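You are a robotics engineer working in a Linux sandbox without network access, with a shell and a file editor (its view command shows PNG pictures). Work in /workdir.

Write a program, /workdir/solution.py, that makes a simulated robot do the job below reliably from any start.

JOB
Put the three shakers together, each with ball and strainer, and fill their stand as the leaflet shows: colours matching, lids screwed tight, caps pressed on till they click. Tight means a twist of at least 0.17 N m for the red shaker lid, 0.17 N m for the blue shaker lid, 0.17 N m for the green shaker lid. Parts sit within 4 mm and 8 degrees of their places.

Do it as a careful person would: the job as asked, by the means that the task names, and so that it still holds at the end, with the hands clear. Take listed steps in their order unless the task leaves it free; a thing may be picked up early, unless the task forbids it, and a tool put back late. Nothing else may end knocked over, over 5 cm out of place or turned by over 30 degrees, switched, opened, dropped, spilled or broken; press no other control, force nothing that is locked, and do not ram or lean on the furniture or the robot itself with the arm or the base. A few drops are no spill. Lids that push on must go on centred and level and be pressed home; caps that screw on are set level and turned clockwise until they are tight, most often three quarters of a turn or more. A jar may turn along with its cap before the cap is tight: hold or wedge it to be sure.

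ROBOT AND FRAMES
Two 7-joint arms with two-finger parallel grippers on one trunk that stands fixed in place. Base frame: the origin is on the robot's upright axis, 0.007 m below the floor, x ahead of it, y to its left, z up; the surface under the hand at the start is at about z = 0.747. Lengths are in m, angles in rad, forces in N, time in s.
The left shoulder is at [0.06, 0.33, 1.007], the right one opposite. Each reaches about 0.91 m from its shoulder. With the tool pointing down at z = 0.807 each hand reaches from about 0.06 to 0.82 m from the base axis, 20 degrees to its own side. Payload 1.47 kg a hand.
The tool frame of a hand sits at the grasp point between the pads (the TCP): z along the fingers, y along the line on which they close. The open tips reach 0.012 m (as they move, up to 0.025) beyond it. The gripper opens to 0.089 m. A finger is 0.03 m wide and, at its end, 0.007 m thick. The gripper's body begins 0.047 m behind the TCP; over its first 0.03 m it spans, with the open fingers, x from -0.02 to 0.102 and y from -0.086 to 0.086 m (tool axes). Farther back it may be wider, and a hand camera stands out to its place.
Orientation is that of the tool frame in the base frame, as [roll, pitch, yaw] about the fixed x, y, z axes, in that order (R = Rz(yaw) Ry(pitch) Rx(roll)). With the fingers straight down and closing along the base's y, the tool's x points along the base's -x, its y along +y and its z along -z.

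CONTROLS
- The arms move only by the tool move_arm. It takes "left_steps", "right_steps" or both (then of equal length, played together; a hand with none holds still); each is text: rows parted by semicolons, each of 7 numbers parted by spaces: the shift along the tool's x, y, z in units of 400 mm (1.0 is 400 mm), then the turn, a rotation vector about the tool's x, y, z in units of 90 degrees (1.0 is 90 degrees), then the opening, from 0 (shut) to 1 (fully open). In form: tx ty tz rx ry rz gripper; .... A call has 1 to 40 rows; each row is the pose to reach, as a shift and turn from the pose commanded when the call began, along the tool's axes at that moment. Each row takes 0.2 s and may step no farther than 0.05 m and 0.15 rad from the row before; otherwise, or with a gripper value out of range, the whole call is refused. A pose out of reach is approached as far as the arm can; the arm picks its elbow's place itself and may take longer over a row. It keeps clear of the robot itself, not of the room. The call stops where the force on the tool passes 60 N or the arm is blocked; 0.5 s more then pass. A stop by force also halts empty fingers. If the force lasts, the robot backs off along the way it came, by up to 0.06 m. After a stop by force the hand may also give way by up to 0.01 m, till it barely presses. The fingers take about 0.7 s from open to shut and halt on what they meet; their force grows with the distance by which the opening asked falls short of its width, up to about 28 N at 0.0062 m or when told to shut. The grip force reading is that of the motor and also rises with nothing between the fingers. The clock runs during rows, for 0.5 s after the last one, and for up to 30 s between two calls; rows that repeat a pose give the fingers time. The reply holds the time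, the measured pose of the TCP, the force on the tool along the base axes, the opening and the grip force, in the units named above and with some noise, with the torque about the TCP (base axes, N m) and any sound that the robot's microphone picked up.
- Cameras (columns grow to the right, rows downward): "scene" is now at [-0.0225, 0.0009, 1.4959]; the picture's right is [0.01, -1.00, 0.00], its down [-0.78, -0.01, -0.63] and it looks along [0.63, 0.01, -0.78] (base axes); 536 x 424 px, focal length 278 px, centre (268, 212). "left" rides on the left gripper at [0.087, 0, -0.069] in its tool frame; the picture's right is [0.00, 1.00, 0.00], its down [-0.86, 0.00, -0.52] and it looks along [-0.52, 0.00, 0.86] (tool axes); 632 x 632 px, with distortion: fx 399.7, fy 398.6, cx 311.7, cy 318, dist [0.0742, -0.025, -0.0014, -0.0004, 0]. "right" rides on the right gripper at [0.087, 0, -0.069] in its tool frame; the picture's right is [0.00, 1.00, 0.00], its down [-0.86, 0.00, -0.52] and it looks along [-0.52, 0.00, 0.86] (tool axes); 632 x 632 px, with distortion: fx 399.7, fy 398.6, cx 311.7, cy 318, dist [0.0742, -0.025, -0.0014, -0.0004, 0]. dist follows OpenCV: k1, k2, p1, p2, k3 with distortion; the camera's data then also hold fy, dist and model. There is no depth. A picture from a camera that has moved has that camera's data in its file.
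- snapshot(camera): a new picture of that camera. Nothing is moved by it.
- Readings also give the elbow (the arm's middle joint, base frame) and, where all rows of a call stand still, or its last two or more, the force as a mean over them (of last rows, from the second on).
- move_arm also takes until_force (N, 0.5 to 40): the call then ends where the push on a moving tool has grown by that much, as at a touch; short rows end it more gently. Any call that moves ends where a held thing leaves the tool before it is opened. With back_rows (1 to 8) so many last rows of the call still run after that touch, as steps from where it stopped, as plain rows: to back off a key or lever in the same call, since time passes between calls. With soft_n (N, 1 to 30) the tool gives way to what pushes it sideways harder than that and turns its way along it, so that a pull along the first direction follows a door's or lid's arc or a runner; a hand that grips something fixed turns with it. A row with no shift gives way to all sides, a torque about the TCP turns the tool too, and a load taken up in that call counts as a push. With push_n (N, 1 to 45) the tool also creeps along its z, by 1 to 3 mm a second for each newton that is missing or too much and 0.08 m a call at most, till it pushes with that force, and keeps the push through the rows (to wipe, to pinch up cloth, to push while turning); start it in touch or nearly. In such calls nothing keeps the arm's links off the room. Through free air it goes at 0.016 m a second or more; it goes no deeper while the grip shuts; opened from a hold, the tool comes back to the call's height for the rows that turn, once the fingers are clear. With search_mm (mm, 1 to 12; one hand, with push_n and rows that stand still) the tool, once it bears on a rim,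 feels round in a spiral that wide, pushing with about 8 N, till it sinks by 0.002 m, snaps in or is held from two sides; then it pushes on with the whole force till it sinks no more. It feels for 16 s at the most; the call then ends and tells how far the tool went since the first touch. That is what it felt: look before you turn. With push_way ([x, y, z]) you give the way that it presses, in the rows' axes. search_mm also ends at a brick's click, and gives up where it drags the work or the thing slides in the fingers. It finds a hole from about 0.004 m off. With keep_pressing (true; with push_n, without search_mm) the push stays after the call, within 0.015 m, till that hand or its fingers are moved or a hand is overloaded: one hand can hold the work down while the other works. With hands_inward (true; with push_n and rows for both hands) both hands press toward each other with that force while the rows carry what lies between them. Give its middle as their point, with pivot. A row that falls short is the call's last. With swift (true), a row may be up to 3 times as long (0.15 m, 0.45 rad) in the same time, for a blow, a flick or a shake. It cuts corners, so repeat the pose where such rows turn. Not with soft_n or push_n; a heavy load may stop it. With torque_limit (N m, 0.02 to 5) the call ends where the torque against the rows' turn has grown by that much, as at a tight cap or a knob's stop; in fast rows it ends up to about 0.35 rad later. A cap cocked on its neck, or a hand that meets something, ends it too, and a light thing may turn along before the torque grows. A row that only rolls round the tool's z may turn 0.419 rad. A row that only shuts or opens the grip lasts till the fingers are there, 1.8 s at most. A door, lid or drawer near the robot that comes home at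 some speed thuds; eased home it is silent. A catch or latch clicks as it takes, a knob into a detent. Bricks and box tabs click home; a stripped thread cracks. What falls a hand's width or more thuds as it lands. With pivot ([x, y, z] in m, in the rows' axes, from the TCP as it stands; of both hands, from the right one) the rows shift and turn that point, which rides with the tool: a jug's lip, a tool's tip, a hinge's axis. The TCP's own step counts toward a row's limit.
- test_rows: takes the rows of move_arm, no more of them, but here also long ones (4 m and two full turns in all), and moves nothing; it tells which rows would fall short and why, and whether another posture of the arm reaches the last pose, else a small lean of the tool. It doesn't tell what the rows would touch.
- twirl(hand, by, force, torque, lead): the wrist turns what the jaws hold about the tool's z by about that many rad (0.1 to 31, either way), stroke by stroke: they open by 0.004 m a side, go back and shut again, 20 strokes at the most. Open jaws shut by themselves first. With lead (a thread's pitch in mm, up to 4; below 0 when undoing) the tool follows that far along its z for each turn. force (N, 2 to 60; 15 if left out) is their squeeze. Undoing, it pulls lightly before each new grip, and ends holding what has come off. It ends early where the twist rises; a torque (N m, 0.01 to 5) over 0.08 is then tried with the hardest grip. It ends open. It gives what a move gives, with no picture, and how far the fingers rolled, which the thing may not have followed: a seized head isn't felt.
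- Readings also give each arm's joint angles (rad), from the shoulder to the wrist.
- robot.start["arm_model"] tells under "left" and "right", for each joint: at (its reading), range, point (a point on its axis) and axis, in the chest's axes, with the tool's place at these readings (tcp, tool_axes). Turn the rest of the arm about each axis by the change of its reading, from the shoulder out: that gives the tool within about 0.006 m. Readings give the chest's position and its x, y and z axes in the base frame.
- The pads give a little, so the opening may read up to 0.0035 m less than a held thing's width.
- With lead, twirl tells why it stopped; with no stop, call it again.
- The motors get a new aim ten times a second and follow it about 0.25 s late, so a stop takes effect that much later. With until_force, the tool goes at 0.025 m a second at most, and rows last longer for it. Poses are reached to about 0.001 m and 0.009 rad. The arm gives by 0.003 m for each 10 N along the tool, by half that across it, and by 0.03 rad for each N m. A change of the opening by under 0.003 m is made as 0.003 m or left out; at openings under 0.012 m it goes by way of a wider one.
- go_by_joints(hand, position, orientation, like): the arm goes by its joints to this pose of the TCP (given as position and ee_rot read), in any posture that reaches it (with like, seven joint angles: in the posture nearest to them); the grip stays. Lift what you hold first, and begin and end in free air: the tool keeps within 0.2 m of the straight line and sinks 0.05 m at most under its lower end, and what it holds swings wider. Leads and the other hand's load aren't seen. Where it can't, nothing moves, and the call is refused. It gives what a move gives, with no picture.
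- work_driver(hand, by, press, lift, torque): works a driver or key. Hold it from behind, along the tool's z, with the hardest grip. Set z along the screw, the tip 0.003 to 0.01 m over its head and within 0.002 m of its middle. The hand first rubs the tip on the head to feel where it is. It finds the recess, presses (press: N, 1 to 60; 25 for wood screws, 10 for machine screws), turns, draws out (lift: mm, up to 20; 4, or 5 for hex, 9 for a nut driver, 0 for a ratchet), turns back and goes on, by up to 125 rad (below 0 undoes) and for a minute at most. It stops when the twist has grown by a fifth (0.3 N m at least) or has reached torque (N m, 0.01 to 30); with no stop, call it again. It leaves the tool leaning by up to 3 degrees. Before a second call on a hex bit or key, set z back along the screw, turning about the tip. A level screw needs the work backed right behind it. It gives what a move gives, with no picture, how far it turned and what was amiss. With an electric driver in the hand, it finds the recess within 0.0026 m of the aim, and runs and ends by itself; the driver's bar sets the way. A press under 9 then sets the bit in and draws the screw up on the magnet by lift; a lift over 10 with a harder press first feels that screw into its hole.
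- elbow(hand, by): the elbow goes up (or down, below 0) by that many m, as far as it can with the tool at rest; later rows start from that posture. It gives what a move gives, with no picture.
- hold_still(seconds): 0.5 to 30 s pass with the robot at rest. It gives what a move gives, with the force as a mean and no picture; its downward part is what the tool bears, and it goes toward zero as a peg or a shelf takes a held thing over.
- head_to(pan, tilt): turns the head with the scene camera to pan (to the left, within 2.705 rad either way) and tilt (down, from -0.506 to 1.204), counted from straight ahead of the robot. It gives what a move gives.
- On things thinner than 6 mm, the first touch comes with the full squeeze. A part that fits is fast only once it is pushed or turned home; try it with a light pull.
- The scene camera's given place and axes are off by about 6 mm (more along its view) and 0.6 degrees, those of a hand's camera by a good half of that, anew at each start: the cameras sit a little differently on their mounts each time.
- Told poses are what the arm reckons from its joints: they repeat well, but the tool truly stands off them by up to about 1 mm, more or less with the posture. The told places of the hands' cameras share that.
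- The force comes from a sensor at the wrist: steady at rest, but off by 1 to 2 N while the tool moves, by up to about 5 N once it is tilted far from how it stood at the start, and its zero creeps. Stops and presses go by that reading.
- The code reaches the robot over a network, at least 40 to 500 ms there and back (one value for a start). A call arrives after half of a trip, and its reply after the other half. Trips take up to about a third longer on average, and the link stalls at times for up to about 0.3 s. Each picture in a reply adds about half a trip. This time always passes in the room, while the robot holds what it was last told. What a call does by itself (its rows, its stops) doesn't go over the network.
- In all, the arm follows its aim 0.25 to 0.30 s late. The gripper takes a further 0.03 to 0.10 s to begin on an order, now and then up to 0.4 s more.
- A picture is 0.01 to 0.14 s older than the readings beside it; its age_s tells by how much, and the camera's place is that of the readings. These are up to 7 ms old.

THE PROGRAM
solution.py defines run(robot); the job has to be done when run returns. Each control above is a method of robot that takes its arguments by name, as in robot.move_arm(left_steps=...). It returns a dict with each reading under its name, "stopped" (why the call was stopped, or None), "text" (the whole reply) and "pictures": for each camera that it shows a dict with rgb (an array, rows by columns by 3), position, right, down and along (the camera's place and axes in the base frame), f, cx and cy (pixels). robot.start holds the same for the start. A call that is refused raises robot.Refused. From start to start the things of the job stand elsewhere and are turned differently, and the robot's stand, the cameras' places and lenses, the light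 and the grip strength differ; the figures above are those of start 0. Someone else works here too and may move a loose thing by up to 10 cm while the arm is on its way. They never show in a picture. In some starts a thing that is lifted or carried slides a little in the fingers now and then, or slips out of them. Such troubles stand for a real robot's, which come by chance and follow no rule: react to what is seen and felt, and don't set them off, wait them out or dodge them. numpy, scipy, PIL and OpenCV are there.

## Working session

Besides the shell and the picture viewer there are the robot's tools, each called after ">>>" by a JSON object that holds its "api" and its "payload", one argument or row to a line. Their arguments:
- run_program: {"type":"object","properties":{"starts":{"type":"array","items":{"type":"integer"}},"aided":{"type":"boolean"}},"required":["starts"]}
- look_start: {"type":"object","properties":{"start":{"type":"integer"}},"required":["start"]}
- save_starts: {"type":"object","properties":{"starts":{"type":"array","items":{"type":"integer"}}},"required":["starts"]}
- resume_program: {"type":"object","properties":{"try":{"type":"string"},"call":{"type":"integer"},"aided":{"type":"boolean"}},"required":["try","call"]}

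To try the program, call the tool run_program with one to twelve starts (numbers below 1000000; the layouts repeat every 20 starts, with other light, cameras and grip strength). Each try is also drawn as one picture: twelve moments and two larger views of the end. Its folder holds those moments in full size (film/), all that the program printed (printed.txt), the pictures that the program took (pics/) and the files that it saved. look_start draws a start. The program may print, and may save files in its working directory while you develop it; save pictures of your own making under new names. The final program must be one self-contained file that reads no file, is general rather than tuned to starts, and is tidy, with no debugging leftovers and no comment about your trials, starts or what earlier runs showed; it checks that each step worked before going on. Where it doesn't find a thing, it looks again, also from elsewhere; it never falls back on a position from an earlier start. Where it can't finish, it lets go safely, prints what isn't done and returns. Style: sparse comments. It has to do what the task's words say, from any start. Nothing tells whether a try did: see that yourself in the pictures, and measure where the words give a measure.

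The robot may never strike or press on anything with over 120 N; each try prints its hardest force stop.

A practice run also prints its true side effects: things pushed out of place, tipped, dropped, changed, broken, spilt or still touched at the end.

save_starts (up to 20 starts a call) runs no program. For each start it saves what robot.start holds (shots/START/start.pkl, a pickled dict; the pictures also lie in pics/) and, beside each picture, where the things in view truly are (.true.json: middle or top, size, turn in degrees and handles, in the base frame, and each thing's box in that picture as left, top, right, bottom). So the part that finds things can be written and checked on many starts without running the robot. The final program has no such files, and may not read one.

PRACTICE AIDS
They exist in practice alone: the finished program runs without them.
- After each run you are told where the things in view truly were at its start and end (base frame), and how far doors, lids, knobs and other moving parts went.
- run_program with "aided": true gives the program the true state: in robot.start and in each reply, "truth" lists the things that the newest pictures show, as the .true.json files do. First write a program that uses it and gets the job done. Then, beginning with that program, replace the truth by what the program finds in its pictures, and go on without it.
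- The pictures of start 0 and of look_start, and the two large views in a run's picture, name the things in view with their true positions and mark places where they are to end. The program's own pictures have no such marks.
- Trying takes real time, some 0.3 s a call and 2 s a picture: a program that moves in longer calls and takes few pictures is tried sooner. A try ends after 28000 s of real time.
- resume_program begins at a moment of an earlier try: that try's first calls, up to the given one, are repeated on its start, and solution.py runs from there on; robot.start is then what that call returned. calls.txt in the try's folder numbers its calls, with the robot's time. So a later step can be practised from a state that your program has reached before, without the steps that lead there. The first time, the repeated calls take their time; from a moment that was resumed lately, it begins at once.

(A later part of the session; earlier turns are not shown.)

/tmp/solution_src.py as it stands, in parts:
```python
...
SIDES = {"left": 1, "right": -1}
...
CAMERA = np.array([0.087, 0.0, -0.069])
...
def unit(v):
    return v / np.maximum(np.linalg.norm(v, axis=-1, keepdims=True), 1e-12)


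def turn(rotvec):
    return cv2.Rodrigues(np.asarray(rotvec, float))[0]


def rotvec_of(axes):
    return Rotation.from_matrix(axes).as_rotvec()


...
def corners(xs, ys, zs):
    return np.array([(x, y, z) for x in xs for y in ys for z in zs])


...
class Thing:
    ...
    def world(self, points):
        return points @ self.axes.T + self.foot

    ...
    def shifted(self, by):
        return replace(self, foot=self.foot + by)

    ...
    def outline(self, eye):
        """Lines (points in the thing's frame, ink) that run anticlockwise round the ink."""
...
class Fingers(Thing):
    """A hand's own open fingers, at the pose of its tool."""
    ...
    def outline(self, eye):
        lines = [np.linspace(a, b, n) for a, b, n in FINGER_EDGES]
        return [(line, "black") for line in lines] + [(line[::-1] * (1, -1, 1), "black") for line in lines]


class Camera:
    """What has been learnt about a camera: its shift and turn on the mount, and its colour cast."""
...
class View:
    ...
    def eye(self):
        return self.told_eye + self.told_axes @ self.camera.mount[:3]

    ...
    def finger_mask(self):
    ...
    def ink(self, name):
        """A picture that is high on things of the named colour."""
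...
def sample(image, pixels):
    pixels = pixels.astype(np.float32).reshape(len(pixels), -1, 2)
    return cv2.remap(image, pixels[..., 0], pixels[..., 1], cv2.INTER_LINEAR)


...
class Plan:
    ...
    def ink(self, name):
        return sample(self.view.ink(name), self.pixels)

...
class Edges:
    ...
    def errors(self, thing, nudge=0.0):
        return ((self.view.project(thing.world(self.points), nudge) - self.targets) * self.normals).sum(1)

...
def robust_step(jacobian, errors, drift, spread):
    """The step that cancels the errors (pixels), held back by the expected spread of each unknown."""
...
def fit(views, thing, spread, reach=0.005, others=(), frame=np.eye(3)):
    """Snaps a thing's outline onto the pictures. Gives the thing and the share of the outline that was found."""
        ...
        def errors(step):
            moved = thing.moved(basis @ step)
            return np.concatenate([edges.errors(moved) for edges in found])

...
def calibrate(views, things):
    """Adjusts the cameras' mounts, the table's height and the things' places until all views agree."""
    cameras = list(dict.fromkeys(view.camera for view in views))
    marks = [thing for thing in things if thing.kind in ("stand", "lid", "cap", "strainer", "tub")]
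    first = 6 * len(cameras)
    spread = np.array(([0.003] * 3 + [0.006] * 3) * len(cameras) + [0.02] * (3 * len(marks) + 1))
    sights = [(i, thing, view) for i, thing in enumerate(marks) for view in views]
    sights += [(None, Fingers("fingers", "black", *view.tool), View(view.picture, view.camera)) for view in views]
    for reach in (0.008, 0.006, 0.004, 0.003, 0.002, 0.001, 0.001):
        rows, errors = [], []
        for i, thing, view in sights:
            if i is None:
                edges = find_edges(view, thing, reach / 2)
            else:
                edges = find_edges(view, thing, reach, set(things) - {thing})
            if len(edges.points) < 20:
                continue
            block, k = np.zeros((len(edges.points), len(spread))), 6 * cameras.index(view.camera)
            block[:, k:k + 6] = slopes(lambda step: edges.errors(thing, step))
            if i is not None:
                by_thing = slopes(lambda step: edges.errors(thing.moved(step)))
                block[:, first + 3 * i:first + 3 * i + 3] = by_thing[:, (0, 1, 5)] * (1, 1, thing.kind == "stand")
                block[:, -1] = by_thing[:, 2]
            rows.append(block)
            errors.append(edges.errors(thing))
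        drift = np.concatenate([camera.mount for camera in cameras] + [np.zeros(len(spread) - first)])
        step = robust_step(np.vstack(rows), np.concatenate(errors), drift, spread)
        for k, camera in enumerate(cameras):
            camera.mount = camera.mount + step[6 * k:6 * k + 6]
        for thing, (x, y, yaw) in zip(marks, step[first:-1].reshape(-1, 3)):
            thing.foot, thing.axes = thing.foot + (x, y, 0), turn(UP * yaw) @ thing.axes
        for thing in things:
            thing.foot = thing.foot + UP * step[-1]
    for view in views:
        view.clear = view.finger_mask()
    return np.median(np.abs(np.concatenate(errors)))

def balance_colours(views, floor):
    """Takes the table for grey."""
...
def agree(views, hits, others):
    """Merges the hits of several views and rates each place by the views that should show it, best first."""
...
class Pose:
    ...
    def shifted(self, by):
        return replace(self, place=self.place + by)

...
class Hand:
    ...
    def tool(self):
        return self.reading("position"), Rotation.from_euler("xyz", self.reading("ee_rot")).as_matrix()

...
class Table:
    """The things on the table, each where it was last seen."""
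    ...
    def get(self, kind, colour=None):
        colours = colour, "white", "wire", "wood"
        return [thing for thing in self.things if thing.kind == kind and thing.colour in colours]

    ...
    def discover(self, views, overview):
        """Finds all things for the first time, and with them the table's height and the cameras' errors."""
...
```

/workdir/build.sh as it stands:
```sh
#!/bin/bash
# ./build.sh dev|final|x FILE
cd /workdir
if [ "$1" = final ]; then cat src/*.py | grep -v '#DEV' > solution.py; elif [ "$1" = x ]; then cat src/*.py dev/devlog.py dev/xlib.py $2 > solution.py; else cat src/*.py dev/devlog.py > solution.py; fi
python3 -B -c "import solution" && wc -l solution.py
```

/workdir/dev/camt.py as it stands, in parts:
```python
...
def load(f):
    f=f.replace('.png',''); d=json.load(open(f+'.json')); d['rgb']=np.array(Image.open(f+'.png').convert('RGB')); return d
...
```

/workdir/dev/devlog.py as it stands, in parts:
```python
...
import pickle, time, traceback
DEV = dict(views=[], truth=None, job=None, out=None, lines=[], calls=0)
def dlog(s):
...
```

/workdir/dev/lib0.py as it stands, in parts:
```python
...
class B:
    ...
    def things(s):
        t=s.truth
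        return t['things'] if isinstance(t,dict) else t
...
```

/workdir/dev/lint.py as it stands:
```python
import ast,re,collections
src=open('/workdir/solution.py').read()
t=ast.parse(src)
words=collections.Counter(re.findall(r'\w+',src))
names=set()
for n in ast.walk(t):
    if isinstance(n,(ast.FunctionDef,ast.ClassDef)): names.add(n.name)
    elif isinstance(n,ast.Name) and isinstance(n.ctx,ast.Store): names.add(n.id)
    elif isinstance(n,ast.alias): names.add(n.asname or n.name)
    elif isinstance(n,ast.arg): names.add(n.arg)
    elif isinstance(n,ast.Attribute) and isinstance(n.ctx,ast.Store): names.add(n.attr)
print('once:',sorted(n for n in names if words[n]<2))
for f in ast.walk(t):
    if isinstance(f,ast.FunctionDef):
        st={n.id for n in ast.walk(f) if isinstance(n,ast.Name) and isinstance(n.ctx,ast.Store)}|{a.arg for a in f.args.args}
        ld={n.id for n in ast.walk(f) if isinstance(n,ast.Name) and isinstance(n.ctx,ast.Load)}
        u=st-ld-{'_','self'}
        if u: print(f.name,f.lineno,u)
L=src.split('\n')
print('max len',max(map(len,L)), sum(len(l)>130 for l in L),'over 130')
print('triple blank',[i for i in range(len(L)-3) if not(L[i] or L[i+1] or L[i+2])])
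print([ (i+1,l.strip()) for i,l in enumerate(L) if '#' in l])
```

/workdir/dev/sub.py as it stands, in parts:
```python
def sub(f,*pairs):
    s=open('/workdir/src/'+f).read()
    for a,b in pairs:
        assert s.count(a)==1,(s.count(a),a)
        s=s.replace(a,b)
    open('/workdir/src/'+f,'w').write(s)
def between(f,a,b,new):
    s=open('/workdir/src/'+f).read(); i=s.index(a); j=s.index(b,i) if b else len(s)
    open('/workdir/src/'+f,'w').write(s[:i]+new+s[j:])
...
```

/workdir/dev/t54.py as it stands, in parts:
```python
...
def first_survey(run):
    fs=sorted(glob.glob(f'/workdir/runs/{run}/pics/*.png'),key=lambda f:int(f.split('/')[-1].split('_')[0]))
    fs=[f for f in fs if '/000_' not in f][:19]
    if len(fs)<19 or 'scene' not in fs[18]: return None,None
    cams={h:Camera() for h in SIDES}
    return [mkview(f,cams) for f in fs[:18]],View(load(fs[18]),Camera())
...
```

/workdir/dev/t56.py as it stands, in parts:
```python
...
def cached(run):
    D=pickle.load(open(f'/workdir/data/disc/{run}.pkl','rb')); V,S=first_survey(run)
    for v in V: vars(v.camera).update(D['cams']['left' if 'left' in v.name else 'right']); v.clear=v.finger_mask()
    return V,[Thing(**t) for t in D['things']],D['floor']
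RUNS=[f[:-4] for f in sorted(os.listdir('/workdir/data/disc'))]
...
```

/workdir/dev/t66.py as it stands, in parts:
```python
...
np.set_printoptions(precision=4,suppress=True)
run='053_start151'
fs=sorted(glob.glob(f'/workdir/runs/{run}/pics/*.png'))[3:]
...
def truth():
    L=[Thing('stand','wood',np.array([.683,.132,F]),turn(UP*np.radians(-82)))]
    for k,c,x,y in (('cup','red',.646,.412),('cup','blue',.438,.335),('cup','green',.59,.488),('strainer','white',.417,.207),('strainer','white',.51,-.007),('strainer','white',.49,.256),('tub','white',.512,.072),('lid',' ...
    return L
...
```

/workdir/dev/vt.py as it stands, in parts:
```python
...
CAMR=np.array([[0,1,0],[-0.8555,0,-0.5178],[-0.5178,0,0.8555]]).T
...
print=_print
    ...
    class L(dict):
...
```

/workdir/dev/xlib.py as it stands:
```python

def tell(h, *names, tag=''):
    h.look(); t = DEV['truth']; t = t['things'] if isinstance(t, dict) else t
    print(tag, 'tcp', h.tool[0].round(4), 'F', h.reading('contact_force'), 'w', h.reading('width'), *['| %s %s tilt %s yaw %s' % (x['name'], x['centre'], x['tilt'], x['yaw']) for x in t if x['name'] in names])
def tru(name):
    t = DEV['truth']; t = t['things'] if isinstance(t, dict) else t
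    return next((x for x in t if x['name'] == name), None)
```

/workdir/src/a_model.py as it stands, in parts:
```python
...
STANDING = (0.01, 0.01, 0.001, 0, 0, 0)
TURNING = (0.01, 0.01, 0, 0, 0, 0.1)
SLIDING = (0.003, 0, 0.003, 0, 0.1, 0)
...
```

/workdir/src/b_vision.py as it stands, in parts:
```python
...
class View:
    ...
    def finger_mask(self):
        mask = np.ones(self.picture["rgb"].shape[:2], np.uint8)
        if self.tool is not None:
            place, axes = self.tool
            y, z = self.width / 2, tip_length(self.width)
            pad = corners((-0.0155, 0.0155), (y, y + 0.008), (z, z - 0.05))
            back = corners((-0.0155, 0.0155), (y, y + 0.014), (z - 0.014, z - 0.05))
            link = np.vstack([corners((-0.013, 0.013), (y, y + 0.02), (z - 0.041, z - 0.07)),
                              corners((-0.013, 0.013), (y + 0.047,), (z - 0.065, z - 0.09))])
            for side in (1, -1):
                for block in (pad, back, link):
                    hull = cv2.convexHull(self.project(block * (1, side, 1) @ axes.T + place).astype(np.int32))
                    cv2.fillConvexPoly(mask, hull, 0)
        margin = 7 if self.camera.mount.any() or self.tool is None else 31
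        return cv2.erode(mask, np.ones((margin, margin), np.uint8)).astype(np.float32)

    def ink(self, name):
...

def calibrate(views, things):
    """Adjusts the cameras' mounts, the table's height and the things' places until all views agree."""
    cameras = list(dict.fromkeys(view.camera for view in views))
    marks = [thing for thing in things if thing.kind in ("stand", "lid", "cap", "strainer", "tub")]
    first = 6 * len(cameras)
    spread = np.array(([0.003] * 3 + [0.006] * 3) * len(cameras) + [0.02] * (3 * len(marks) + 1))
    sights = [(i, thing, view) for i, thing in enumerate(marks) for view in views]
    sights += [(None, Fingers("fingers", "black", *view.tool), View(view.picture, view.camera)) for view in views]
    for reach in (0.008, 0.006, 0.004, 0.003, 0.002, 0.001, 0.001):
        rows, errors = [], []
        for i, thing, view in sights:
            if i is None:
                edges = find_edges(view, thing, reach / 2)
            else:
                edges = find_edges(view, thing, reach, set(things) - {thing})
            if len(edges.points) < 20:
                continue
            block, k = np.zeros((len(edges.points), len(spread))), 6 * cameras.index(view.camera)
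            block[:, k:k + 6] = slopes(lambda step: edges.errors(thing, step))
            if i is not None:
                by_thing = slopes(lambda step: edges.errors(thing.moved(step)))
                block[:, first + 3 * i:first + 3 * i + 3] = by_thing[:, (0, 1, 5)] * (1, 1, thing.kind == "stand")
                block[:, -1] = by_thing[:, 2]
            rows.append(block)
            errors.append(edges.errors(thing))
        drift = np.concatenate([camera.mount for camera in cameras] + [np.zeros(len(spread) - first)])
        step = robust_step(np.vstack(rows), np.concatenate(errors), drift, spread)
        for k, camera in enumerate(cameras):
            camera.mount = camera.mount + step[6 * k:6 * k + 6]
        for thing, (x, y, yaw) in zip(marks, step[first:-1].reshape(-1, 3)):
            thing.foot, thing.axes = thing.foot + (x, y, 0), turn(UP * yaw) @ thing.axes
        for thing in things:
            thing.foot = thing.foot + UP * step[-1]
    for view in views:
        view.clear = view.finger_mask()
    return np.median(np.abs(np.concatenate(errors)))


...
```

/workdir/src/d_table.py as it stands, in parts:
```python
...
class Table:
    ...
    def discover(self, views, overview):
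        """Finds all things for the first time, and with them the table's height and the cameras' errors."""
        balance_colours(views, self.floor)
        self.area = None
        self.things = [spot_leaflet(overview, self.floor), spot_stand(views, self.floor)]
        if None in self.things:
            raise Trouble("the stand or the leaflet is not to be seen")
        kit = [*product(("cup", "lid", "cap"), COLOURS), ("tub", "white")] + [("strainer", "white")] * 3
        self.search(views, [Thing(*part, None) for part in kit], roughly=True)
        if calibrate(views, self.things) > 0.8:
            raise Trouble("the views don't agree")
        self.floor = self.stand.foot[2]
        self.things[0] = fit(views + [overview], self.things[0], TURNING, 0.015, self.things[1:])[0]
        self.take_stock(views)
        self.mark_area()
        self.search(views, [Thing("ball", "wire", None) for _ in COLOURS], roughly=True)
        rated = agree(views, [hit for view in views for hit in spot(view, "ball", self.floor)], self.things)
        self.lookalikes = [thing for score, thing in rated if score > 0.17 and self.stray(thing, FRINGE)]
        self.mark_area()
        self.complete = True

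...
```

```bash
cd /workdir/dev; cat t56.py | head -30; ls ../data/disc | wc -l; cat > t67.py <<'E'
"""lens terms on the saved surveys"""
from t54 import *
import vt, inspect, pickle, textwrap
np.set_printoptions(precision=1,suppress=True,linewidth=200)
N=11
def project(self, points, nudge=0.0):
    pic, mount = self.picture, self.camera.mount + nudge
    q = ((points - self.told_eye) @ self.told_axes - mount[:3]) @ turn(mount[3:6])
    depth = np.maximum(q[..., 2], np.hypot(q[..., 0], q[..., 1]) / 1.7)
    x, y = q[..., 0] / depth, q[..., 1] / depth
    k1, k2, p1, p2, k3 = pic.get("dist", (0, 0, 0, 0, 0))
    rr = x * x + y * y
    edge = np.minimum(rr, 1.5)
    k = (1 + edge * (k1 + mount[7] + edge * (k2 + edge * k3)))*(1+mount[6])
    u = pic["cx"] + pic["f"] * (mount[8]+x * k + 2 * p1 * x * y + p2 * (rr + 2 * x * x))
    v = pic["cy"] + pic.get("fy", pic["f"]) * (mount[9]+y * k*(1+mount[10]) + p1 * (rr + 2 * y * y) + 2 * p2 * x * y)
    return np.stack([u, v], -1)
View.project=project
def slopes(function,n=6):
    here = function(np.zeros(n))
    return np.stack([(function(step) - here) / 1e-5 for step in np.eye(n) * 1e-5], -1)
vt.slopes=slopes
s=inspect.getsource(calibrate).replace('first = 6 *','first = 11 *').replace('[0.006] * 3)','[0.006] * 3+LENS)').replace('6 * cameras.index','11 * cameras.index').replace('k:k + 6] = slopes(lambda step: edges.errors(thing, step))','k:k + 11] = slopes(lambda step: edges.errors(thing, step),11)').replace('6 * k:6 * k + 6','11*k:11*k+11')
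exec(s,vars(vt))
runs=sorted(f.split('/')[-1][:-4] for f in glob.glob('/workdir/data/disc/*.pkl'))[::-1][:30]
for run in (['053_start151']+runs)[int(sys.argv[1])::2]:
    V,S=first_survey(run)
    if V is None: continue
    out=[]
    for lens in ([0]*5,[.02,0,0,0,0],[.02,.02,.02,.02,.01]):
        vt.LENS=lens
        if run=='053_start151':
            exec(open('t66.py').read().split("F=.733")[1].split('src=')[0].replace('F]','.733]')); L=truth()
        else: L=[Thing(**t) for t in pickle.load(open(f'/workdir/data/disc/{run}.pkl','rb'))['things']]
        for v in V: v.camera.mount=np.zeros(N)
        if not any(lens): balance_colours(V,L[1].foot[2])
        r=vt.calibrate(V,L)
        print(run,'%.2f floor %.4f'%(r,L[1].foot[2]),*[1000*v.camera.mount[[2]+[6+i for i in range(5) if lens[i]]] for v in (V[0],V[-1])],flush=True)
E
export OMP_NUM_THREADS=1; (python3 t67.py 0 > /tmp/l0.txt 2>&1 & python3 t67.py 1 > /tmp/l1.txt 2>&1; wait); cat /tmp/l0.txt | head -48
```

```text
from t54 import *
import pickle,os
def cached(run):
    D=pickle.load(open(f'/workdir/data/disc/{run}.pkl','rb')); V,S=first_survey(run)
    for v in V: vars(v.camera).update(D['cams']['left' if 'left' in v.name else 'right']); v.clear=v.finger_mask()
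    return V,[Thing(**t) for t in D['things']],D['floor']
RUNS=[f[:-4] for f in sorted(os.listdir('/workdir/data/disc'))]
if __name__=='__main__':
  out=[]
  for run in RUNS[int(sys.argv[1])::2]:
    V,things,floor=cached(run); others=[t for t in things if t.kind!='ball']
    if len(others)<15: continue
    hull=cv2.convexHull(np.vstack([t.foot for t in others[1:]]+[others[1].skin()])[:,:2].astype('f4'))
    H=[(v,h) for v in V for h in spot(v,'ball',floor)]
    for s,t in agree(V,[h for _,h in H],others):
        if s<.08: continue
        own=[(v,h[0]) for v,h in H if gap(h[1].foot,t.foot)<.012]
        tints=[]
        for v,_ in own:
            p=Plan(v,floor,t.foot,.05); tints.append(float(np.median(p.share('tint')[p.clear])))
        out.append(dict(run=run,s=s,foot=t.foot,local=others[1].local(t.foot),hits=[h for _,h in own],tints=tints,out=-cv2.pointPolygonTest(hull,tuple(t.foot[:2]),True),
          near=min(o.distance(t.middle) for o in others[1:]),shows=sum(shows(v,t,others) for v in V),took=any(b.kind=='ball' and gap(b.foot,t.foot)<.012 for b in things)))
  pickle.dump(out,open(f'/tmp/balls{sys.argv[1]}.pkl','wb'))
96
Traceback (most recent call last):
  File "/workdir/dev/t67.py", line 27, in <module>
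    V,S=first_survey(run)
        ~~~~~~~~~~~~^^^^^
  File "/workdir/dev/t54.py", line 7, in first_survey
    return [mkview(f,cams) for f in fs[:18]],View(load(fs[18]),Camera())
            ~~~~~~^^^^^^^^
  File "/workdir/dev/vt.py", line 16, in mkview
    v=View(d,cams[h],(np.array(d['position'])-R@CAMERA,R),width); v.name=f.split('/')[-1]; return v
  File "/tmp/solution_src.py", line 332, in __init__
    self.clear = self.finger_mask()
                 ~~~~~~~~~~~~~~~~^^
  File "/tmp/solution_src.py", line 362, in finger_mask
    hull = cv2.convexHull(self.project(block * (1, side, 1) @ axes.T + place).astype(np.int32))
                          ~~~~~~~~~~~~^^^^^^^^^^^^^^^^^^^^^^^^^^^^^^^^^^^^^^^
  File "/workdir/dev/t67.py", line 14, in project
    k = (1 + edge * (k1 + mount[7] + edge * (k2 + edge * k3)))*(1+mount[6])
                          ~~~~~^^^
IndexError: index 7 is out of bounds for axis 0 with size 6
```

```bash
cd /workdir/dev; sed -i 's/^View.project=project/View.project=project\n_i=Camera.__init__\ndef init(s): _i(s); s.mount=np.zeros(N)\nCamera.__init__=init/' t67.py
export OMP_NUM_THREADS=1; (python3 t67.py 0 > /tmp/l0.txt 2>&1 & python3 t67.py 1 > /tmp/l1.txt 2>&1; wait); cat /tmp/l0.txt | head -48
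```

```text
053_start151 0.47 floor 0.7335 [-3.6] [-9.3]
053_start151 0.37 floor 0.7318 [-5.3 10.9] [ -6.1 -24.9]
053_start151 0.33 floor 0.7321 [-5.1  9.6  0.  -3.5  2.  -1.4] [ -6.3 -22.6  -5.4   1.5  -3.4  -0.3]
051_start141 0.35 floor 0.7481 [3.] [-2.1]
051_start141 0.34 floor 0.7471 [2.3 5.7] [-2.3  2.2]
051_start141 0.32 floor 0.7469 [ 2.3  6.1 -0.5 -3.2  1.7 -0.3] [-2.3  3.6 -3.   0.2  1.4  0.2]
051_start139 0.30 floor 0.7352 [-1.4] [2.2]
051_start139 0.28 floor 0.7341 [-2.1  6.3] [1.9 3.5]
051_start139 0.27 floor 0.7342 [-2.   5.5  0.2 -3.3  0.7 -0.8] [ 1.8  4.2 -0.7 -0.8 -1.3 -0.3]
051_start136 0.37 floor 0.7488 [-5.5] [1.]
051_start136 0.35 floor 0.7480 [-6.3  5.8] [0.9 2.1]
051_start136 0.34 floor 0.7479 [-6.1  4.2  1.5 -1.7  1.3  0.4] [ 0.8  2.   0.7  0.3 -0.7  0.4]
050_start138 0.37 floor 0.7409 [-5.6] [-5.2]
050_start138 0.34 floor 0.7402 [-6.6  6.8] [-5.1  0.3]
050_start138 0.33 floor 0.7402 [-6.4  5.4  0.7 -2.4  1.9 -0.7] [-5.4  2.5 -1.  -1.2 -2.3 -1.3]
050_start133 0.34 floor 0.7464 [3.2] [2.9]
050_start133 0.31 floor 0.7454 [2.3 6.4] [2.8 1.6]
050_start133 0.30 floor 0.7455 [ 2.4  5.8  1.4 -2.5  0.6 -1. ] [ 2.6  3.  -0.5 -2.  -2.1 -0. ]
050_start131 0.37 floor 0.7331 [2.9] [1.2]
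050_start131 0.36 floor 0.7326 [2.2 4.2] [ 1.4 -0.3]
050_start131 0.33 floor 0.7327 [ 2.4  3.5 -0.9 -3.2  1.4 -0.3] [ 1.6 -1.9 -1.1  2.6 -0.7  1.1]
050_start129 0.43 floor 0.7466 [3.6] [5.2]
050_start129 0.41 floor 0.7465 [3.1 4.3] [ 5.4 -1.9]
050_start129 0.41 floor 0.7464 [ 2.9  6.3 -0.5 -0.   0.6 -1.6] [ 5.6 -3.3  1.2 -1.7  1.8  1.6]
048_start7 0.39 floor 0.7435 [2.3] [4.7]
048_start7 0.38 floor 0.7424 [1.5 6.7] [4.4 3.5]
048_start7 0.37 floor 0.7425 [ 1.6  5.2  2.9 -5.1  1.4 -2.8] [ 4.2  4.6  0.5 -1.1 -1.9 -0.6]
048_start15 0.42 floor 0.7497 [10.4] [-7.5]
048_start15 0.39 floor 0.7477 [9.3 9.6] [-8.4  7.3]
048_start15 0.38 floor 0.7476 [ 9.4  9.7 -1.  -2.2  1.1  0.3] [-8.4  6.8  2.5  0.2  0.1 -0. ]
048_start10 0.38 floor 0.7373 [3.9] [0.2]
048_start10 0.38 floor 0.7365 [3.4 4. ] [-0.   2.7]
048_start10 0.37 floor 0.7367 [ 3.4  3.7  0.1 -0.  -0.6 -0.3] [-0.1  3.1 -0.4 -1.4 -1.8 -0.3]
047_start4 0.39 floor 0.7475 [-4.6] [-1.8]
047_start4 0.37 floor 0.7468 [-5.7  6.4] [-1.7  0.2]
047_start4 0.35 floor 0.7467 [-5.5  5.2  0.1 -3.7  1.3 -0.2] [-1.9  2.5 -1.3 -1.7 -1.1 -0.5]
047_start2 0.38 floor 0.7489 [-5.3] [-3.8]
047_start2 0.35 floor 0.7477 [-6.4  8. ] [-4.   2.7]
047_start2 0.34 floor 0.7478 [-6.3  7.7 -0.9 -3.3  1.8 -0.9] [-4.1  4.3 -3.4 -0.  -0.9 -0.1]
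047_start0 0.37 floor 0.7483 [3.1] [1.8]
047_start0 0.32 floor 0.7471 [2.  8.1] [1.6 2.6]
047_start0 0.31 floor 0.7470 [ 2.3  6.7  0.9 -4.1  2.8  0.1] [ 1.6  5.1 -4.8 -2.   0.8 -0. ]
045_start127 0.39 floor 0.7439 [1.8] [1.]
045_start127 0.37 floor 0.7433 [0.9 5.8] [ 1.2 -0.4]
045_start127 0.36 floor 0.7430 [ 1.   5.7 -0.5 -3.3  2.6 -0.3] [ 1.1 -0.2  1.5 -1.3 -0.2  1. ]
045_start125 0.36 floor 0.7454 [-1.3] [-8.9]
045_start125 0.32 floor 0.7446 [-2.2  7.6] [-8.9  1.2]
045_start125 0.31 floor 0.7447 [-2.3  7.7  0.2 -2.7  0.7 -1.8] [-8.9  0.7  0.4 -0.8 -1.3  0.7]
```

>>> {"api": "save_starts", "payload": {
  "starts": [151,161]
}}

```text
shots/151: start.pkl, pics/000_scene.true.json, pics/000_right.true.json, pics/000_left.true.json
shots/161: start.pkl, pics/000_scene.true.json, pics/000_right.true.json, pics/000_left.true.json
```

```bash
cd /workdir/dev; python3 - <<'E'
from vt import *
import pickle
np.set_printoptions(precision=1,suppress=True,linewidth=200)
for s in [151,161]+list(range(20)):
    st=pickle.load(open(f'/workdir/shots/{s}/start.pkl','rb')); out=[]
    for h in SIDES:
        A=Rotation.from_euler('xyz',st[h+'_ee_rot']).as_matrix(); p=np.array(st[h+'_position']); d=st['pictures'][h]
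        R=np.array([d['right'],d['down'],d['along']]).T
        out+=[1000*((np.array(d['position'])-p)@A-CAMERA)@CAMR,1000*rotvec_of(CAMR.T@A.T@R),d['f']]
    print(s,*out)
E
```

```text
151 [-0.9  0.8 -1.6] [ 1.  -1.  -0.6] 399.7 [ 0.4 -0.4  7.7] [ 0.4 -0.8 -0.2] 399.7
161 [-0.8  1.1 -1.2] [ 0.7  0.5 -0.8] 399.7 [ 0.4 -0.2 -0.6] [ 1.3  0.4 -1.3] 399.7
0 [-0.7  0.9 -1.2] [-0.  -1.7 -1.8] 399.7 [ 0.3 -0.2 -0.4] [-0.2 -2.7 -1.1] 399.7
1 [-0.6  0.9 -1.3] [ 1.3 -0.9 -0.1] 399.7 [ 0.2 -0.5 -0.6] [ 1.3 -0.  -0.6] 399.7
2 [-0.5  0.9 -1.3] [ 0.9 -1.6  0.2] 399.7 [ 0.2 -0.4 -0.3] [ 1.9 -0.8 -0.5] 399.7
3 [-0.8  0.9 -1.2] [ 1.7 -0.7  0.3] 399.7 [ 0.1 -0.4 -0.6] [ 1.7  0.8 -0.3] 399.7
4 [-0.8  0.8 -1.5] [ 2.1 -2.1 -2.2] 399.7 [ 0.2 -0.7 -0.3] [ 1.5 -0.6 -1.4] 399.7
5 [-0.6  0.9 -1.3] [0.1 0.4 1.5] 399.7 [ 0.4 -0.3 -0.2] [ 0.6  0.3 -0.5] 399.7
6 [-1.   0.8 -1.4] [ 0.8 -0.7 -1.3] 399.7 [ 0.3 -0.3 -0.5] [ 1.7 -0.  -1.5] 399.7
7 [-0.8  0.9 -1.2] [0.6 1.6 1.3] 399.7 [ 0.  -0.3  0.1] [0.1 1.5 1.8] 399.7
8 [-0.6  1.3 -1.5] [ 1.5  0.6 -0.9] 399.7 [ 0.2 -0.1 -0.4] [ 0.7  0.8 -0.3] 399.7
9 [-1.1  0.8 -1.2] [0.5 3.  0.7] 399.7 [ 0.5 -0.5 -0.4] [1.5 1.  0.5] 399.7
10 [-1.2  0.8 -1.6] [0.4 1.6 1.8] 399.7 [-0.1 -0.1 -0.5] [1.8 2.5 0.3] 399.7
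11 [-0.8  0.7 -1.6] [ 1.1  0.5 -0.1] 399.7 [ 0.6 -0.5 -0.3] [ 2.2 -0.3 -1.1] 399.7
12 [-0.8  0.8 -1.6] [1.1 0.1 0.3] 399.7 [ 0.2 -0.4 -0.7] [1.1 0.9 0.3] 399.7
13 [-0.9  0.8 -1.4] [1.2 1.2 1.3] 399.7 [ 0.1 -0.3 -0.7] [1.9 1.7 1.7] 399.7
14 [-0.9  0.9 -1.2] [-0.6 -1.  -1.3] 399.7 [ 0.4 -0.4 -0.3] [-0.8 -0.1 -2.3] 399.7
15 [-0.6  0.1 -1.1] [-0.5  0.4 -0.2] 399.7 [ 0.5 -0.3 -0.3] [-0.4  0.2 -0.5] 399.7
16 [-0.8  0.8 -1.1] [-1.8 -1.1 -1.8] 399.7 [ 0.4 -0.4 -0.4] [-0.7 -0.7 -2.7] 399.7
17 [-0.7  0.9 -1.2] [1.6 0.2 1.9] 399.7 [ 0.1 -0.2 -0.5] [ 1.2  0.1 -0.2] 399.7
18 [-1.   0.8 -1.3] [ 1.5  0.1 -1.6] 399.7 [ 0.2 -0.4 -0. ] [ 0.9  0.4 -1.5] 399.7
19 [-0.9  0.8 -0.6] [1.  0.3 0.2] 399.7 [ 0.7 -0.7 -0.2] [ 0.8 -0.3  1.4] 399.7
```

```bash
cd /workdir/dev; cat > t68.py <<'E'
"""discovery under exaggerated mount errors: t68.py part n [scale]"""
from t56 import *
np.set_printoptions(precision=1,suppress=True,linewidth=200)
def v151():
    V,S=first_survey('053_start151')
    for v in V[9:]: v.tool=(v.tool[0]-v.told_axes[:,2]*.0081,v.tool[1]); v.clear=v.finger_mask()
    return V,S
def case(i,scale):
    rng=np.random.default_rng(i); run=RUNS[::-1][i%60]; D=pickle.load(open(f'/workdir/data/disc/{run}.pkl','rb')); V,S=first_survey(run)
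    cams={h:Camera() for h in SIDES}; err={h:rng.normal(size=6)*(.002,.002,.0045,.0035,.0035,.0035)*scale for h in SIDES}; W=[]
    for v in V:
        h='left' if 'left' in v.name else 'right'; m=D['cams'][h]['mount']
        eye,R=v.told_eye+v.told_axes@m[:3],v.told_axes@turn(m[3:])
        R2=R@turn(-err[h][3:]); d=dict(v.picture,position=eye-R2@err[h][:3],right=R2[:,0],down=R2[:,1],along=R2[:,2])
        w=View(d,cams[h],v.tool); w.name=v.name; W.append(w)
    return run,W,S,cams,err,D
if __name__=='__main__':
  if sys.argv[1]=='s':
    M=np.array([c['mount'] for r in RUNS for c in pickle.load(open(f'/workdir/data/disc/{r}.pkl','rb'))['cams'].values()]); print(1000*M.std(0),1000*M.min(0),1000*M.max(0))
    V,S=v151(); T=Table()
    try: T.discover(V,S)
    except Trouble as e: print(e); print(calibrate(V,T.things))
    print(T.floor,1000*V[0].camera.mount,1000*V[-1].camera.mount)
  else:
    bad=0
    for i in range(int(sys.argv[1]),int(sys.argv[2]),2):
        run,V,S,cams,err,D=case(i,float(sys.argv[3])); T=Table(); msg=''
        try: T.discover(V,S)
        except Trouble as e: msg=str(e)
        old=[Thing(**t) for t in D['things']]
        if not msg:
            off=max(min(np.linalg.norm(t.foot-u.foot) for u in old if str(u)==str(t)) for t in T.things[1:]); dm=max(abs(cams[h].mount-err[h])[:3].max() for h in SIDES)
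            if off>.003 or dm>.0015: msg='SILENT off %.1f dm %.1f'%(1000*off,1000*dm)
        if msg: bad+=1; print(i,run,msg,'floor %.3f'%D['floor'],*[1000*e for e in err.values()],flush=True)
    print('bad',bad)
E
export OMP_NUM_THREADS=1; python3 t68.py s; time (python3 t68.py 0 40 2.2 > /tmp/l0.txt 2>&1 & python3 t68.py 1 40 2.2 > /tmp/l1.txt 2>&1; wait); cat /tmp/l0.txt /tmp/l1.txt
```

```text
[2.2 2.  4.1 3.9 3.9 3.8] [ -5.7  -4.3  -9.5  -9.1 -11.1  -9.5] [ 5.6  5.2 10.3 10.1 11.3 11.8]
the strainer is not to be seen
0.397659882903075
0.745 [ 2.2 -1.2 -4.   3.6  2.7  5.5] [-0.8 -3.4 -5.8 -2.6  3.1  4.5]
Still running in the background as job /tmp/bash_jobs.1000/c27f127bcf51 (pid 10955).
```

```bash
cd /workdir/dev; cat /tmp/l0.txt /tmp/l1.txt; cat /tmp/bash_jobs.1000/c27f127bcf51/stderr; cat sub.py; grep -n "DEV" ../src/b_vision.py ../src/d_table.py | cut -c1-160
```

```text
0 051_start142 SILENT off 1.3 dm 2.2 floor 0.750 [ 0.6 -0.6  6.3  0.8 -4.1  2.8] [ 5.7  4.2 -7.  -9.7 -4.8  0.3]
6 051_start134 the red cup is not to be seen floor 0.735 [  4.6   7.8 -25.3  -1.1   7.8  10.4] [ 2.9  6.6  2.9  4.2  1.4 -8.3]
8 050_start135 SILENT off 4.0 dm 5.0 floor 0.750 [ -7.6  -5.9 -13.5  -2.7 -17.8  -1.5] [-4.2  3.9  9.5 10.7  5.9 -0.4]
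16 048_start6 the tub is not to be seen floor 0.731 [-2.6  2.8 10.3  7.9 14.  -3. ] [  2.4  -1.6 -14.1  -5.4   1.   -7. ]
22 047_start3 SILENT off 2.6 dm 2.5 floor 0.735 [ -6.1  -5.3 -12.9  -4.8  11.1 -12.3] [ 4.2  5.6 -3.5 -5.4  3.6  9.4]
26 045_start128 the blue cup is not to be seen floor 0.750 [ -8.5 -13.3  11.4  12.   10.2  -3.3] [-0.3 -1.3 13.5  6.7  0.4  5.5]
28 045_start126 SILENT off 2.5 dm 1.9 floor 0.732 [-5.3  0.6 -2.3 -4.   2.2  7.1] [-0.  -5.2  4.1 -3.5  7.7 -2.6]
34 044_start122 the red cup is not to be seen floor 0.750 [-0.2 -5.5 25.5  3.7  5.  -1.6] [ 0.3  1.5  1.9 -4.7  4.7  3.8]
bad 8
1 051_start141 the ball is not to be seen floor 0.748 [  1.5   3.6   3.3 -10.    7.    3.4] [-2.4  2.6  3.6  2.3  0.2  4.2]
3 051_start139 the blue cup is not to be seen floor 0.735 [  9.  -11.2   4.1  -4.4  -3.5  -1.7] [-8.9 -1.  -8.6 25.6  1.7 -2.7]
13 050_start129 the blue cup is not to be seen floor 0.747 [  8.  -13.5   9.5   0.5  10.2   3. ] [ 8.   0.1 -5.1  4.5  3.3 -2.7]
15 048_start7 SILENT off 1.7 dm 3.4 floor 0.743 [-6.3 -4.1  3.9 -4.   4.   6.2] [-6.4  4.5 -5.9 16.1  5.6 -4.2]
21 047_start4 SILENT off 2.7 dm 2.4 floor 0.748 [  1.6   6.6 -17.7  13.   -0.4  -6.2] [-3.5 -4.8 -2.2  6.4  4.5  4.9]
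25 047_start0 the strainer is not to be seen floor 0.748 [  1.6  -0.   -5.3 -17.5   0.1   7.1] [ 4.6 -2.4 22.1 15.  -1.8 -1.2]
27 045_start127 SILENT off 2.4 dm 2.2 floor 0.744 [ 5.5  3.4  9.6 -8.3  6.7 -1.3] [-0.8  4.9 -4.3 -9.9 -3.6 -9.2]
37 044_start119 the stand or the leaflet is not to be seen floor 0.736 [  4.   -2.  -13.    5.1   7.4   4. ] [-11.3  -6.8   6.1  11.5 -11.5   7.5]
bad 8

real	10m19.794s
user	19m18.522s
sys	0m10.223s
def sub(f,*pairs):
    s=open('/workdir/src/'+f).read()
    for a,b in pairs:
        assert s.count(a)==1,(s.count(a),a)
        s=s.replace(a,b)
    open('/workdir/src/'+f,'w').write(s)
def between(f,a,b,new):
    s=open('/workdir/src/'+f).read(); i=s.index(a); j=s.index(b,i) if b else len(s)
    open('/workdir/src/'+f,'w').write(s[:i]+new+s[j:])
A,B,C,D,E=[f+'.py' for f in ('a_model','b_vision','c_motion','d_table','e_job')]
../src/d_table.py:130:        dev_seen(views, thing, seen, share)  #DEV
../src/d_table.py:187:            dev_found(thing, rated, roughly)  #DEV
```

```bash
cd /workdir/dev; cat > e65.py <<'E'
from sub import *
sub(B,('''def calibrate(views, things):
    """Adjusts the cameras' mounts, the table's height and the things' places until all views agree."""
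''','''def guess_mounts(views):
    """Shifts each camera to where it sees its own fingers in their place."""
    for camera in {view.camera for view in views}:
        shifts = []
        for view in (view for view in views if view.camera is camera):
            fingers, unmasked = Fingers("fingers", "black", *view.tool), View(view.picture, camera)
            guesses = corners((-0.008, 0, 0.008), (-0.008, 0, 0.008), (-0.015, 0, 0.015)) @ view.told_axes.T
            fits = [fit([unmasked], fingers.shifted(by), SHIFTING, 0.005) for by in guesses]
            shifts.append((fingers.foot - max(fits, key=lambda result: result[1])[0].foot) @ view.told_axes)
        camera.mount[:3] += np.median(shifts, axis=0)
    for view in views:
        view.clear = view.finger_mask()


def calibrate(views, things):
    """Adjusts the cameras' mounts, the table's height and the things' places. Tells whether they have settled."""
'''),
('''    for reach in (0.008, 0.006, 0.004, 0.003, 0.002, 0.001, 0.001):
''','''    before = np.array([camera.mount for camera in cameras])
    for reach in (0.008, 0.006, 0.004, 0.003, 0.002, 0.001, 0.001):
'''),
('''        step = robust_step(np.vstack(rows), np.concatenate(errors), drift, spread)
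''','''        rows, errors = np.vstack(rows), np.concatenate(errors)
        step = robust_step(rows, errors, drift, spread)
'''),
('''    return np.median(np.abs(np.concatenate(errors)))
''','''    worst = max(np.median(np.abs(errors[rows[:, k:k + 6].any(1)])) for k in range(0, first, 6))
    CAL.append((round(float(worst), 2), round(1000 * float(np.abs([camera.mount for camera in cameras] - before).max()), 1)))  #DEV
    return worst < 0.8 and np.abs([camera.mount for camera in cameras] - before).max() < 0.001
'''),
('''        margin = 7 if self.camera.mount.any() or self.tool is None else 31
        return cv2.erode(mask, np.ones((margin, margin), np.uint8)).astype(np.float32)
''','''        return cv2.erode(mask, np.ones((7, 7), np.uint8)).astype(np.float32)
'''))
sub(A,('''TURNING = ''','''SHIFTING = (0.01, 0.01, 0.01, 0, 0, 0)
TURNING = '''))
sub(D,('''        balance_colours(views, self.floor)
''','''        guess_mounts(views)
        balance_colours(views, self.floor)
'''),('''        if calibrate(views, self.things) > 0.8:
''','''        if not any(calibrate(views, self.things) for _ in range(5)):
'''))
E
python3 e65.py; grep -n "^LOG" ../src/*.py; sed -i 's/^DEV = dict(views/CAL = []\nDEV = dict(views/' devlog.py
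cat > t69.py <<'E'
from t68 import *
for i in (6,26,34,3,13,25,37,8):
    run,V,S,cams,err,D=case(i,2.2); t0=time.time(); guess_mounts(V)
    print(i,'%.1fs'%(time.time()-t0),*[(1000*err[h],1000*cams[h].mount[:3]) for h in SIDES])
V,S=v151(); T=Table(); t0=time.time()
try: T.discover(V,S)
except Trouble as e: print(e)
print('%.1fs'%(time.time()-t0),CAL,T.floor,1000*V[0].camera.mount,1000*V[-1].camera.mount)
for t in T.things: print(t,1000*t.middle,end='; ')
E
OMP_NUM_THREADS=1 python3 t69.py
```

```text
../src/a_model.py:109:LOG = []  #DEV
6 5.2s (array([  4.6,   7.8, -25.3,  -1.1,   7.8,  10.4]), array([ 10.3, -10.6,  12.3])) (array([ 2.9,  6.6,  2.9,  4.2,  1.4, -8.3]), array([3.5, 6.2, 3.2]))
26 5.0s (array([ -8.5, -13.3,  11.4,  12. ,  10.2,  -3.3]), array([ -7.1, -14.5,  11.8])) (array([-0.3, -1.3, 13.5,  6.7,  0.4,  5.5]), array([-0.5, -1.9, 13.9]))
34 5.1s (array([-0.2, -5.5, 25.5,  3.7,  5. , -1.6]), array([ 0.4, -5.8, 25.4])) (array([ 0.3,  1.5,  1.9, -4.7,  4.7,  3.8]), array([0.7, 1.9, 1.9]))
3 5.2s (array([  9. , -11.2,   4.1,  -4.4,  -3.5,  -1.7]), array([  8.6, -10.8,   3.9])) (array([-8.9, -1. , -8.6, 25.6,  1.7, -2.7]), array([-8.5, -3.5, -7.5]))
13 5.2s (array([  8. , -13.5,   9.5,   0.5,  10.2,   3. ]), array([  9.1, -13.6,   9.4])) (array([ 8. ,  0.1, -5.1,  4.5,  3.3, -2.7]), array([ 8.6, -0.3, -4.8]))
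25 5.1s (array([  1.6,  -0. ,  -5.3, -17.5,   0.1,   7.1]), array([ 1.2,  1.7, -6.3])) (array([ 4.6, -2.4, 22.1, 15. , -1.8, -1.2]), array([ 4.4, -3.8, 22.9]))
37 5.2s (array([  4. ,  -2. , -13. ,   5.1,   7.4,   4. ]), array([  4.7,  -2.4, -12.9])) (array([-11.3,  -6.8,   6.1,  11.5, -11.5,   7.5]), array([-8.9, -3.5, 16.3]))
8 5.0s (array([ -7.6,  -5.9, -13.5,  -2.7, -17.8,  -1.5]), array([ -9.9,  -5.5, -13.8])) (array([-4.2,  3.9,  9.5, 10.7,  5.9, -0.4]), array([-3.4,  2.8, 10. ]))
36.2s [(0.4, 5.7), (0.4, 0.0)] 0.7339136701675808 [ 2.3 -1.2 -3.7  3.7  2.5  5.7] [  1.8  -2.2 -17.1   1.8  -2.7   2.1]
leaflet [974.6 -47.2 798.8]; stand [683.  131.3 749.9]; red cup [645.  412.5 811.8]; blue cup [437.6 335.2 811.3]; green cup [589.7 487.8 811.2]; red lid [ 730.  -243.   754.6]; blue lid [ 515.2 -206.9  754.7]; green lid [ 659.8 -136.3  755.2]; red cap [579.2 153.3 742.6]; blue cap [568.6 -95.5 742.8]; green cap [438.8  90.1 741.9]; tub [512.   71.8 775.1]; strainer [416.6 206.4 745.5]; strainer [489.5 255.6 745.2]; strainer [509.7  -7.3 745.3]; ball [517.1 158.4 751.1]; ball [404.7 412.9 751.1]; ball [503.4 501.3 751.1]; 
```

```bash
cd /workdir/dev; cat > e66.py <<'E'
from sub import *
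between(B,'def guess_mounts','def calibrate','''def guess_mounts(views):
    """Shifts each camera to where it sees its own dark fingers in their place."""
    shifts = corners(*(np.arange(-most, most, 0.0015) for most in (0.015, 0.015, 0.03)))
    for camera in {view.camera for view in views}:
        own = [view for view in views if view.camera is camera]
        log = np.mean([np.log(view.ink("white") + 8) for view in own], axis=0)
        fingers, score = Fingers("fingers", "black", *own[0].tool), 0
        for line, _ in fingers.outline(own[0].eye):
            pixels = own[0].project(fingers.world(line) - shifts[:, None] @ own[0].told_axes.T)
            outward = unit(pixels[:, -1:] - pixels[:, :1])[..., ::-1] * (-4, 4)
            score += np.minimum(sample(log, pixels + outward) - sample(log, pixels - outward), 0.6).mean(1)
        camera.mount[:3] += shifts[score > 0.97 * score.max()].mean(0)
        for view in own:
            view.clear = view.finger_mask()


''')
sub(A,('''SHIFTING = (0.01, 0.01, 0.01, 0, 0, 0)
''',''))
E
python3 e66.py; cat > t70.py <<'E'
from t68 import *
out=[]
for i in range(int(sys.argv[1]),120,2):
    run,V,S,cams,err,D=case(i,2.2); t0=time.time(); guess_mounts(V)
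    for h in SIDES:
        e=err[h][:3]+np.cross(err[h][3:],(0,.035,.11)); d=cams[h].mount[:3]-e; out.append(d)
        if abs(d).max()>.002: print(i,run,h,1000*e,1000*d)
print('%.1fs'%(time.time()-t0),1000*np.mean(out,0),1000*np.std(out,0))
E
export OMP_NUM_THREADS=1; python3 t70.py 0 & python3 t70.py 1; wait
```

```text
0.3s [-0.1 -0.1  0.1] [0.4 0.4 0.5]
0.3s [-0.1 -0.   0.3] [0.4 0.4 0.4]
```

```bash
cd /workdir/dev; sed -i "s/        if msg: bad+=1; print(i,run,msg,/        if len(CAL)>2 or max(c[0] for c in CAL or [(0,)])>.55: print(i,CAL)\n        CAL.clear()\n        if msg: bad+=1; print(i,run,msg,/" t68.py; export OMP_NUM_THREADS=1; time (python3 t68.py 0 60 2.2 > /tmp/l0.txt 2>&1 & python3 t68.py 1 60 2.2 > /tmp/l1.txt 2>&1; wait); cat /tmp/l0.txt /tmp/l1.txt
```

```text
Still running in the background as job /tmp/bash_jobs.1000/5d12fdf871de (pid 11057).
```

```bash
cat /tmp/l0.txt /tmp/l1.txt; cd /workdir
```

```text
36 [(0.57, 8.6), (0.58, 0.0)]
54 [(0.59, 19.5), (0.59, 0.0)]
bad 0
1 051_start141 the ball is not to be seen floor 0.748 [  1.5   3.6   3.3 -10.    7.    3.4] [-2.4  2.6  3.6  2.3  0.2  4.2]
15 [(0.59, 16.1), (0.58, 0.0)]
bad 1
```

```bash
cd /workdir/dev; cat > e67.py <<'E'
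from sub import *
import re
s=open('/workdir/src/'+B).read(); line=[l for l in s.split('\n') if 'CAL.append' in l][0]
sub(B,(line+'\n',''),('return worst < 0.8 and','return worst < 0.9 and'))
E
python3 e67.py; cd ..; ./build.sh final; python3 dev/lint.py | sed -n 1,5p; diff dev/final_053.py solution.py; cp solution.py dev/final_054.py; cd dev; OMP_NUM_THREADS=1 python3 t68.py s
```

```text
1825 solution.py
once: ['__str__']
hides 309 {'eye', 'margin'}
outline 312 {'eye'}
max len 120 0 over 130
triple blank []
363,364c363
<         margin = 7 if self.camera.mount.any() or self.tool is None else 31
<         return cv2.erode(mask, np.ones((margin, margin), np.uint8)).astype(np.float32)
---
>         return cv2.erode(mask, np.ones((7, 7), np.uint8)).astype(np.float32)
594a594,609
> def guess_mounts(views):
>     """Shifts each camera to where it sees its own dark fingers in their place."""
>     shifts = corners(*(np.arange(-most, most, 0.0015) for most in (0.015, 0.015, 0.03)))
>     for camera in {view.camera for view in views}:
>         own = [view for view in views if view.camera is camera]
>         log = np.mean([np.log(view.ink("white") + 8) for view in own], axis=0)
>         fingers, score = Fingers("fingers", "black", *own[0].tool), 0
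>         for line, _ in fingers.outline(own[0].eye):
>             pixels = own[0].project(fingers.world(line) - shifts[:, None] @ own[0].told_axes.T)
>             outward = unit(pixels[:, -1:] - pixels[:, :1])[..., ::-1] * (-4, 4)
>             score += np.minimum(sample(log, pixels + outward) - sample(log, pixels - outward), 0.6).mean(1)
>         camera.mount[:3] += shifts[score > 0.97 * score.max()].mean(0)
>         for view in own:
>             view.clear = view.finger_mask()
> 
> 
596c611
<     """Adjusts the cameras' mounts, the table's height and the things' places until all views agree."""
---
>     """Adjusts the cameras' mounts, the table's height and the things' places. Tells whether they have settled."""
602a618
>     before = np.array([camera.mount for camera in cameras])
621c637,638
<         step = robust_step(np.vstack(rows), np.concatenate(errors), drift, spread)
---
>         rows, errors = np.vstack(rows), np.concatenate(errors)
>         step = robust_step(rows, errors, drift, spread)
630c647,648
<     return np.median(np.abs(np.concatenate(errors)))
---
>     worst = max(np.median(np.abs(errors[rows[:, k:k + 6].any(1)])) for k in range(0, first, 6))
>     return worst < 0.9 and np.abs([camera.mount for camera in cameras] - before).max() < 0.001
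1132a1151
>         guess_mounts(views)
1140c1159
<         if calibrate(views, self.things) > 0.8:
---
>         if not any(calibrate(views, self.things) for _ in range(5)):
[2.2 2.  4.1 3.9 3.9 3.8] [ -5.7  -4.3  -9.5  -9.1 -11.1  -9.5] [ 5.6  5.2 10.3 10.1 11.3 11.8]
0.7339176052904682 [ 2.3 -1.2 -3.7  3.6  2.5  5.7] [  1.8  -2.2 -17.1   1.8  -2.7   2. ]
```

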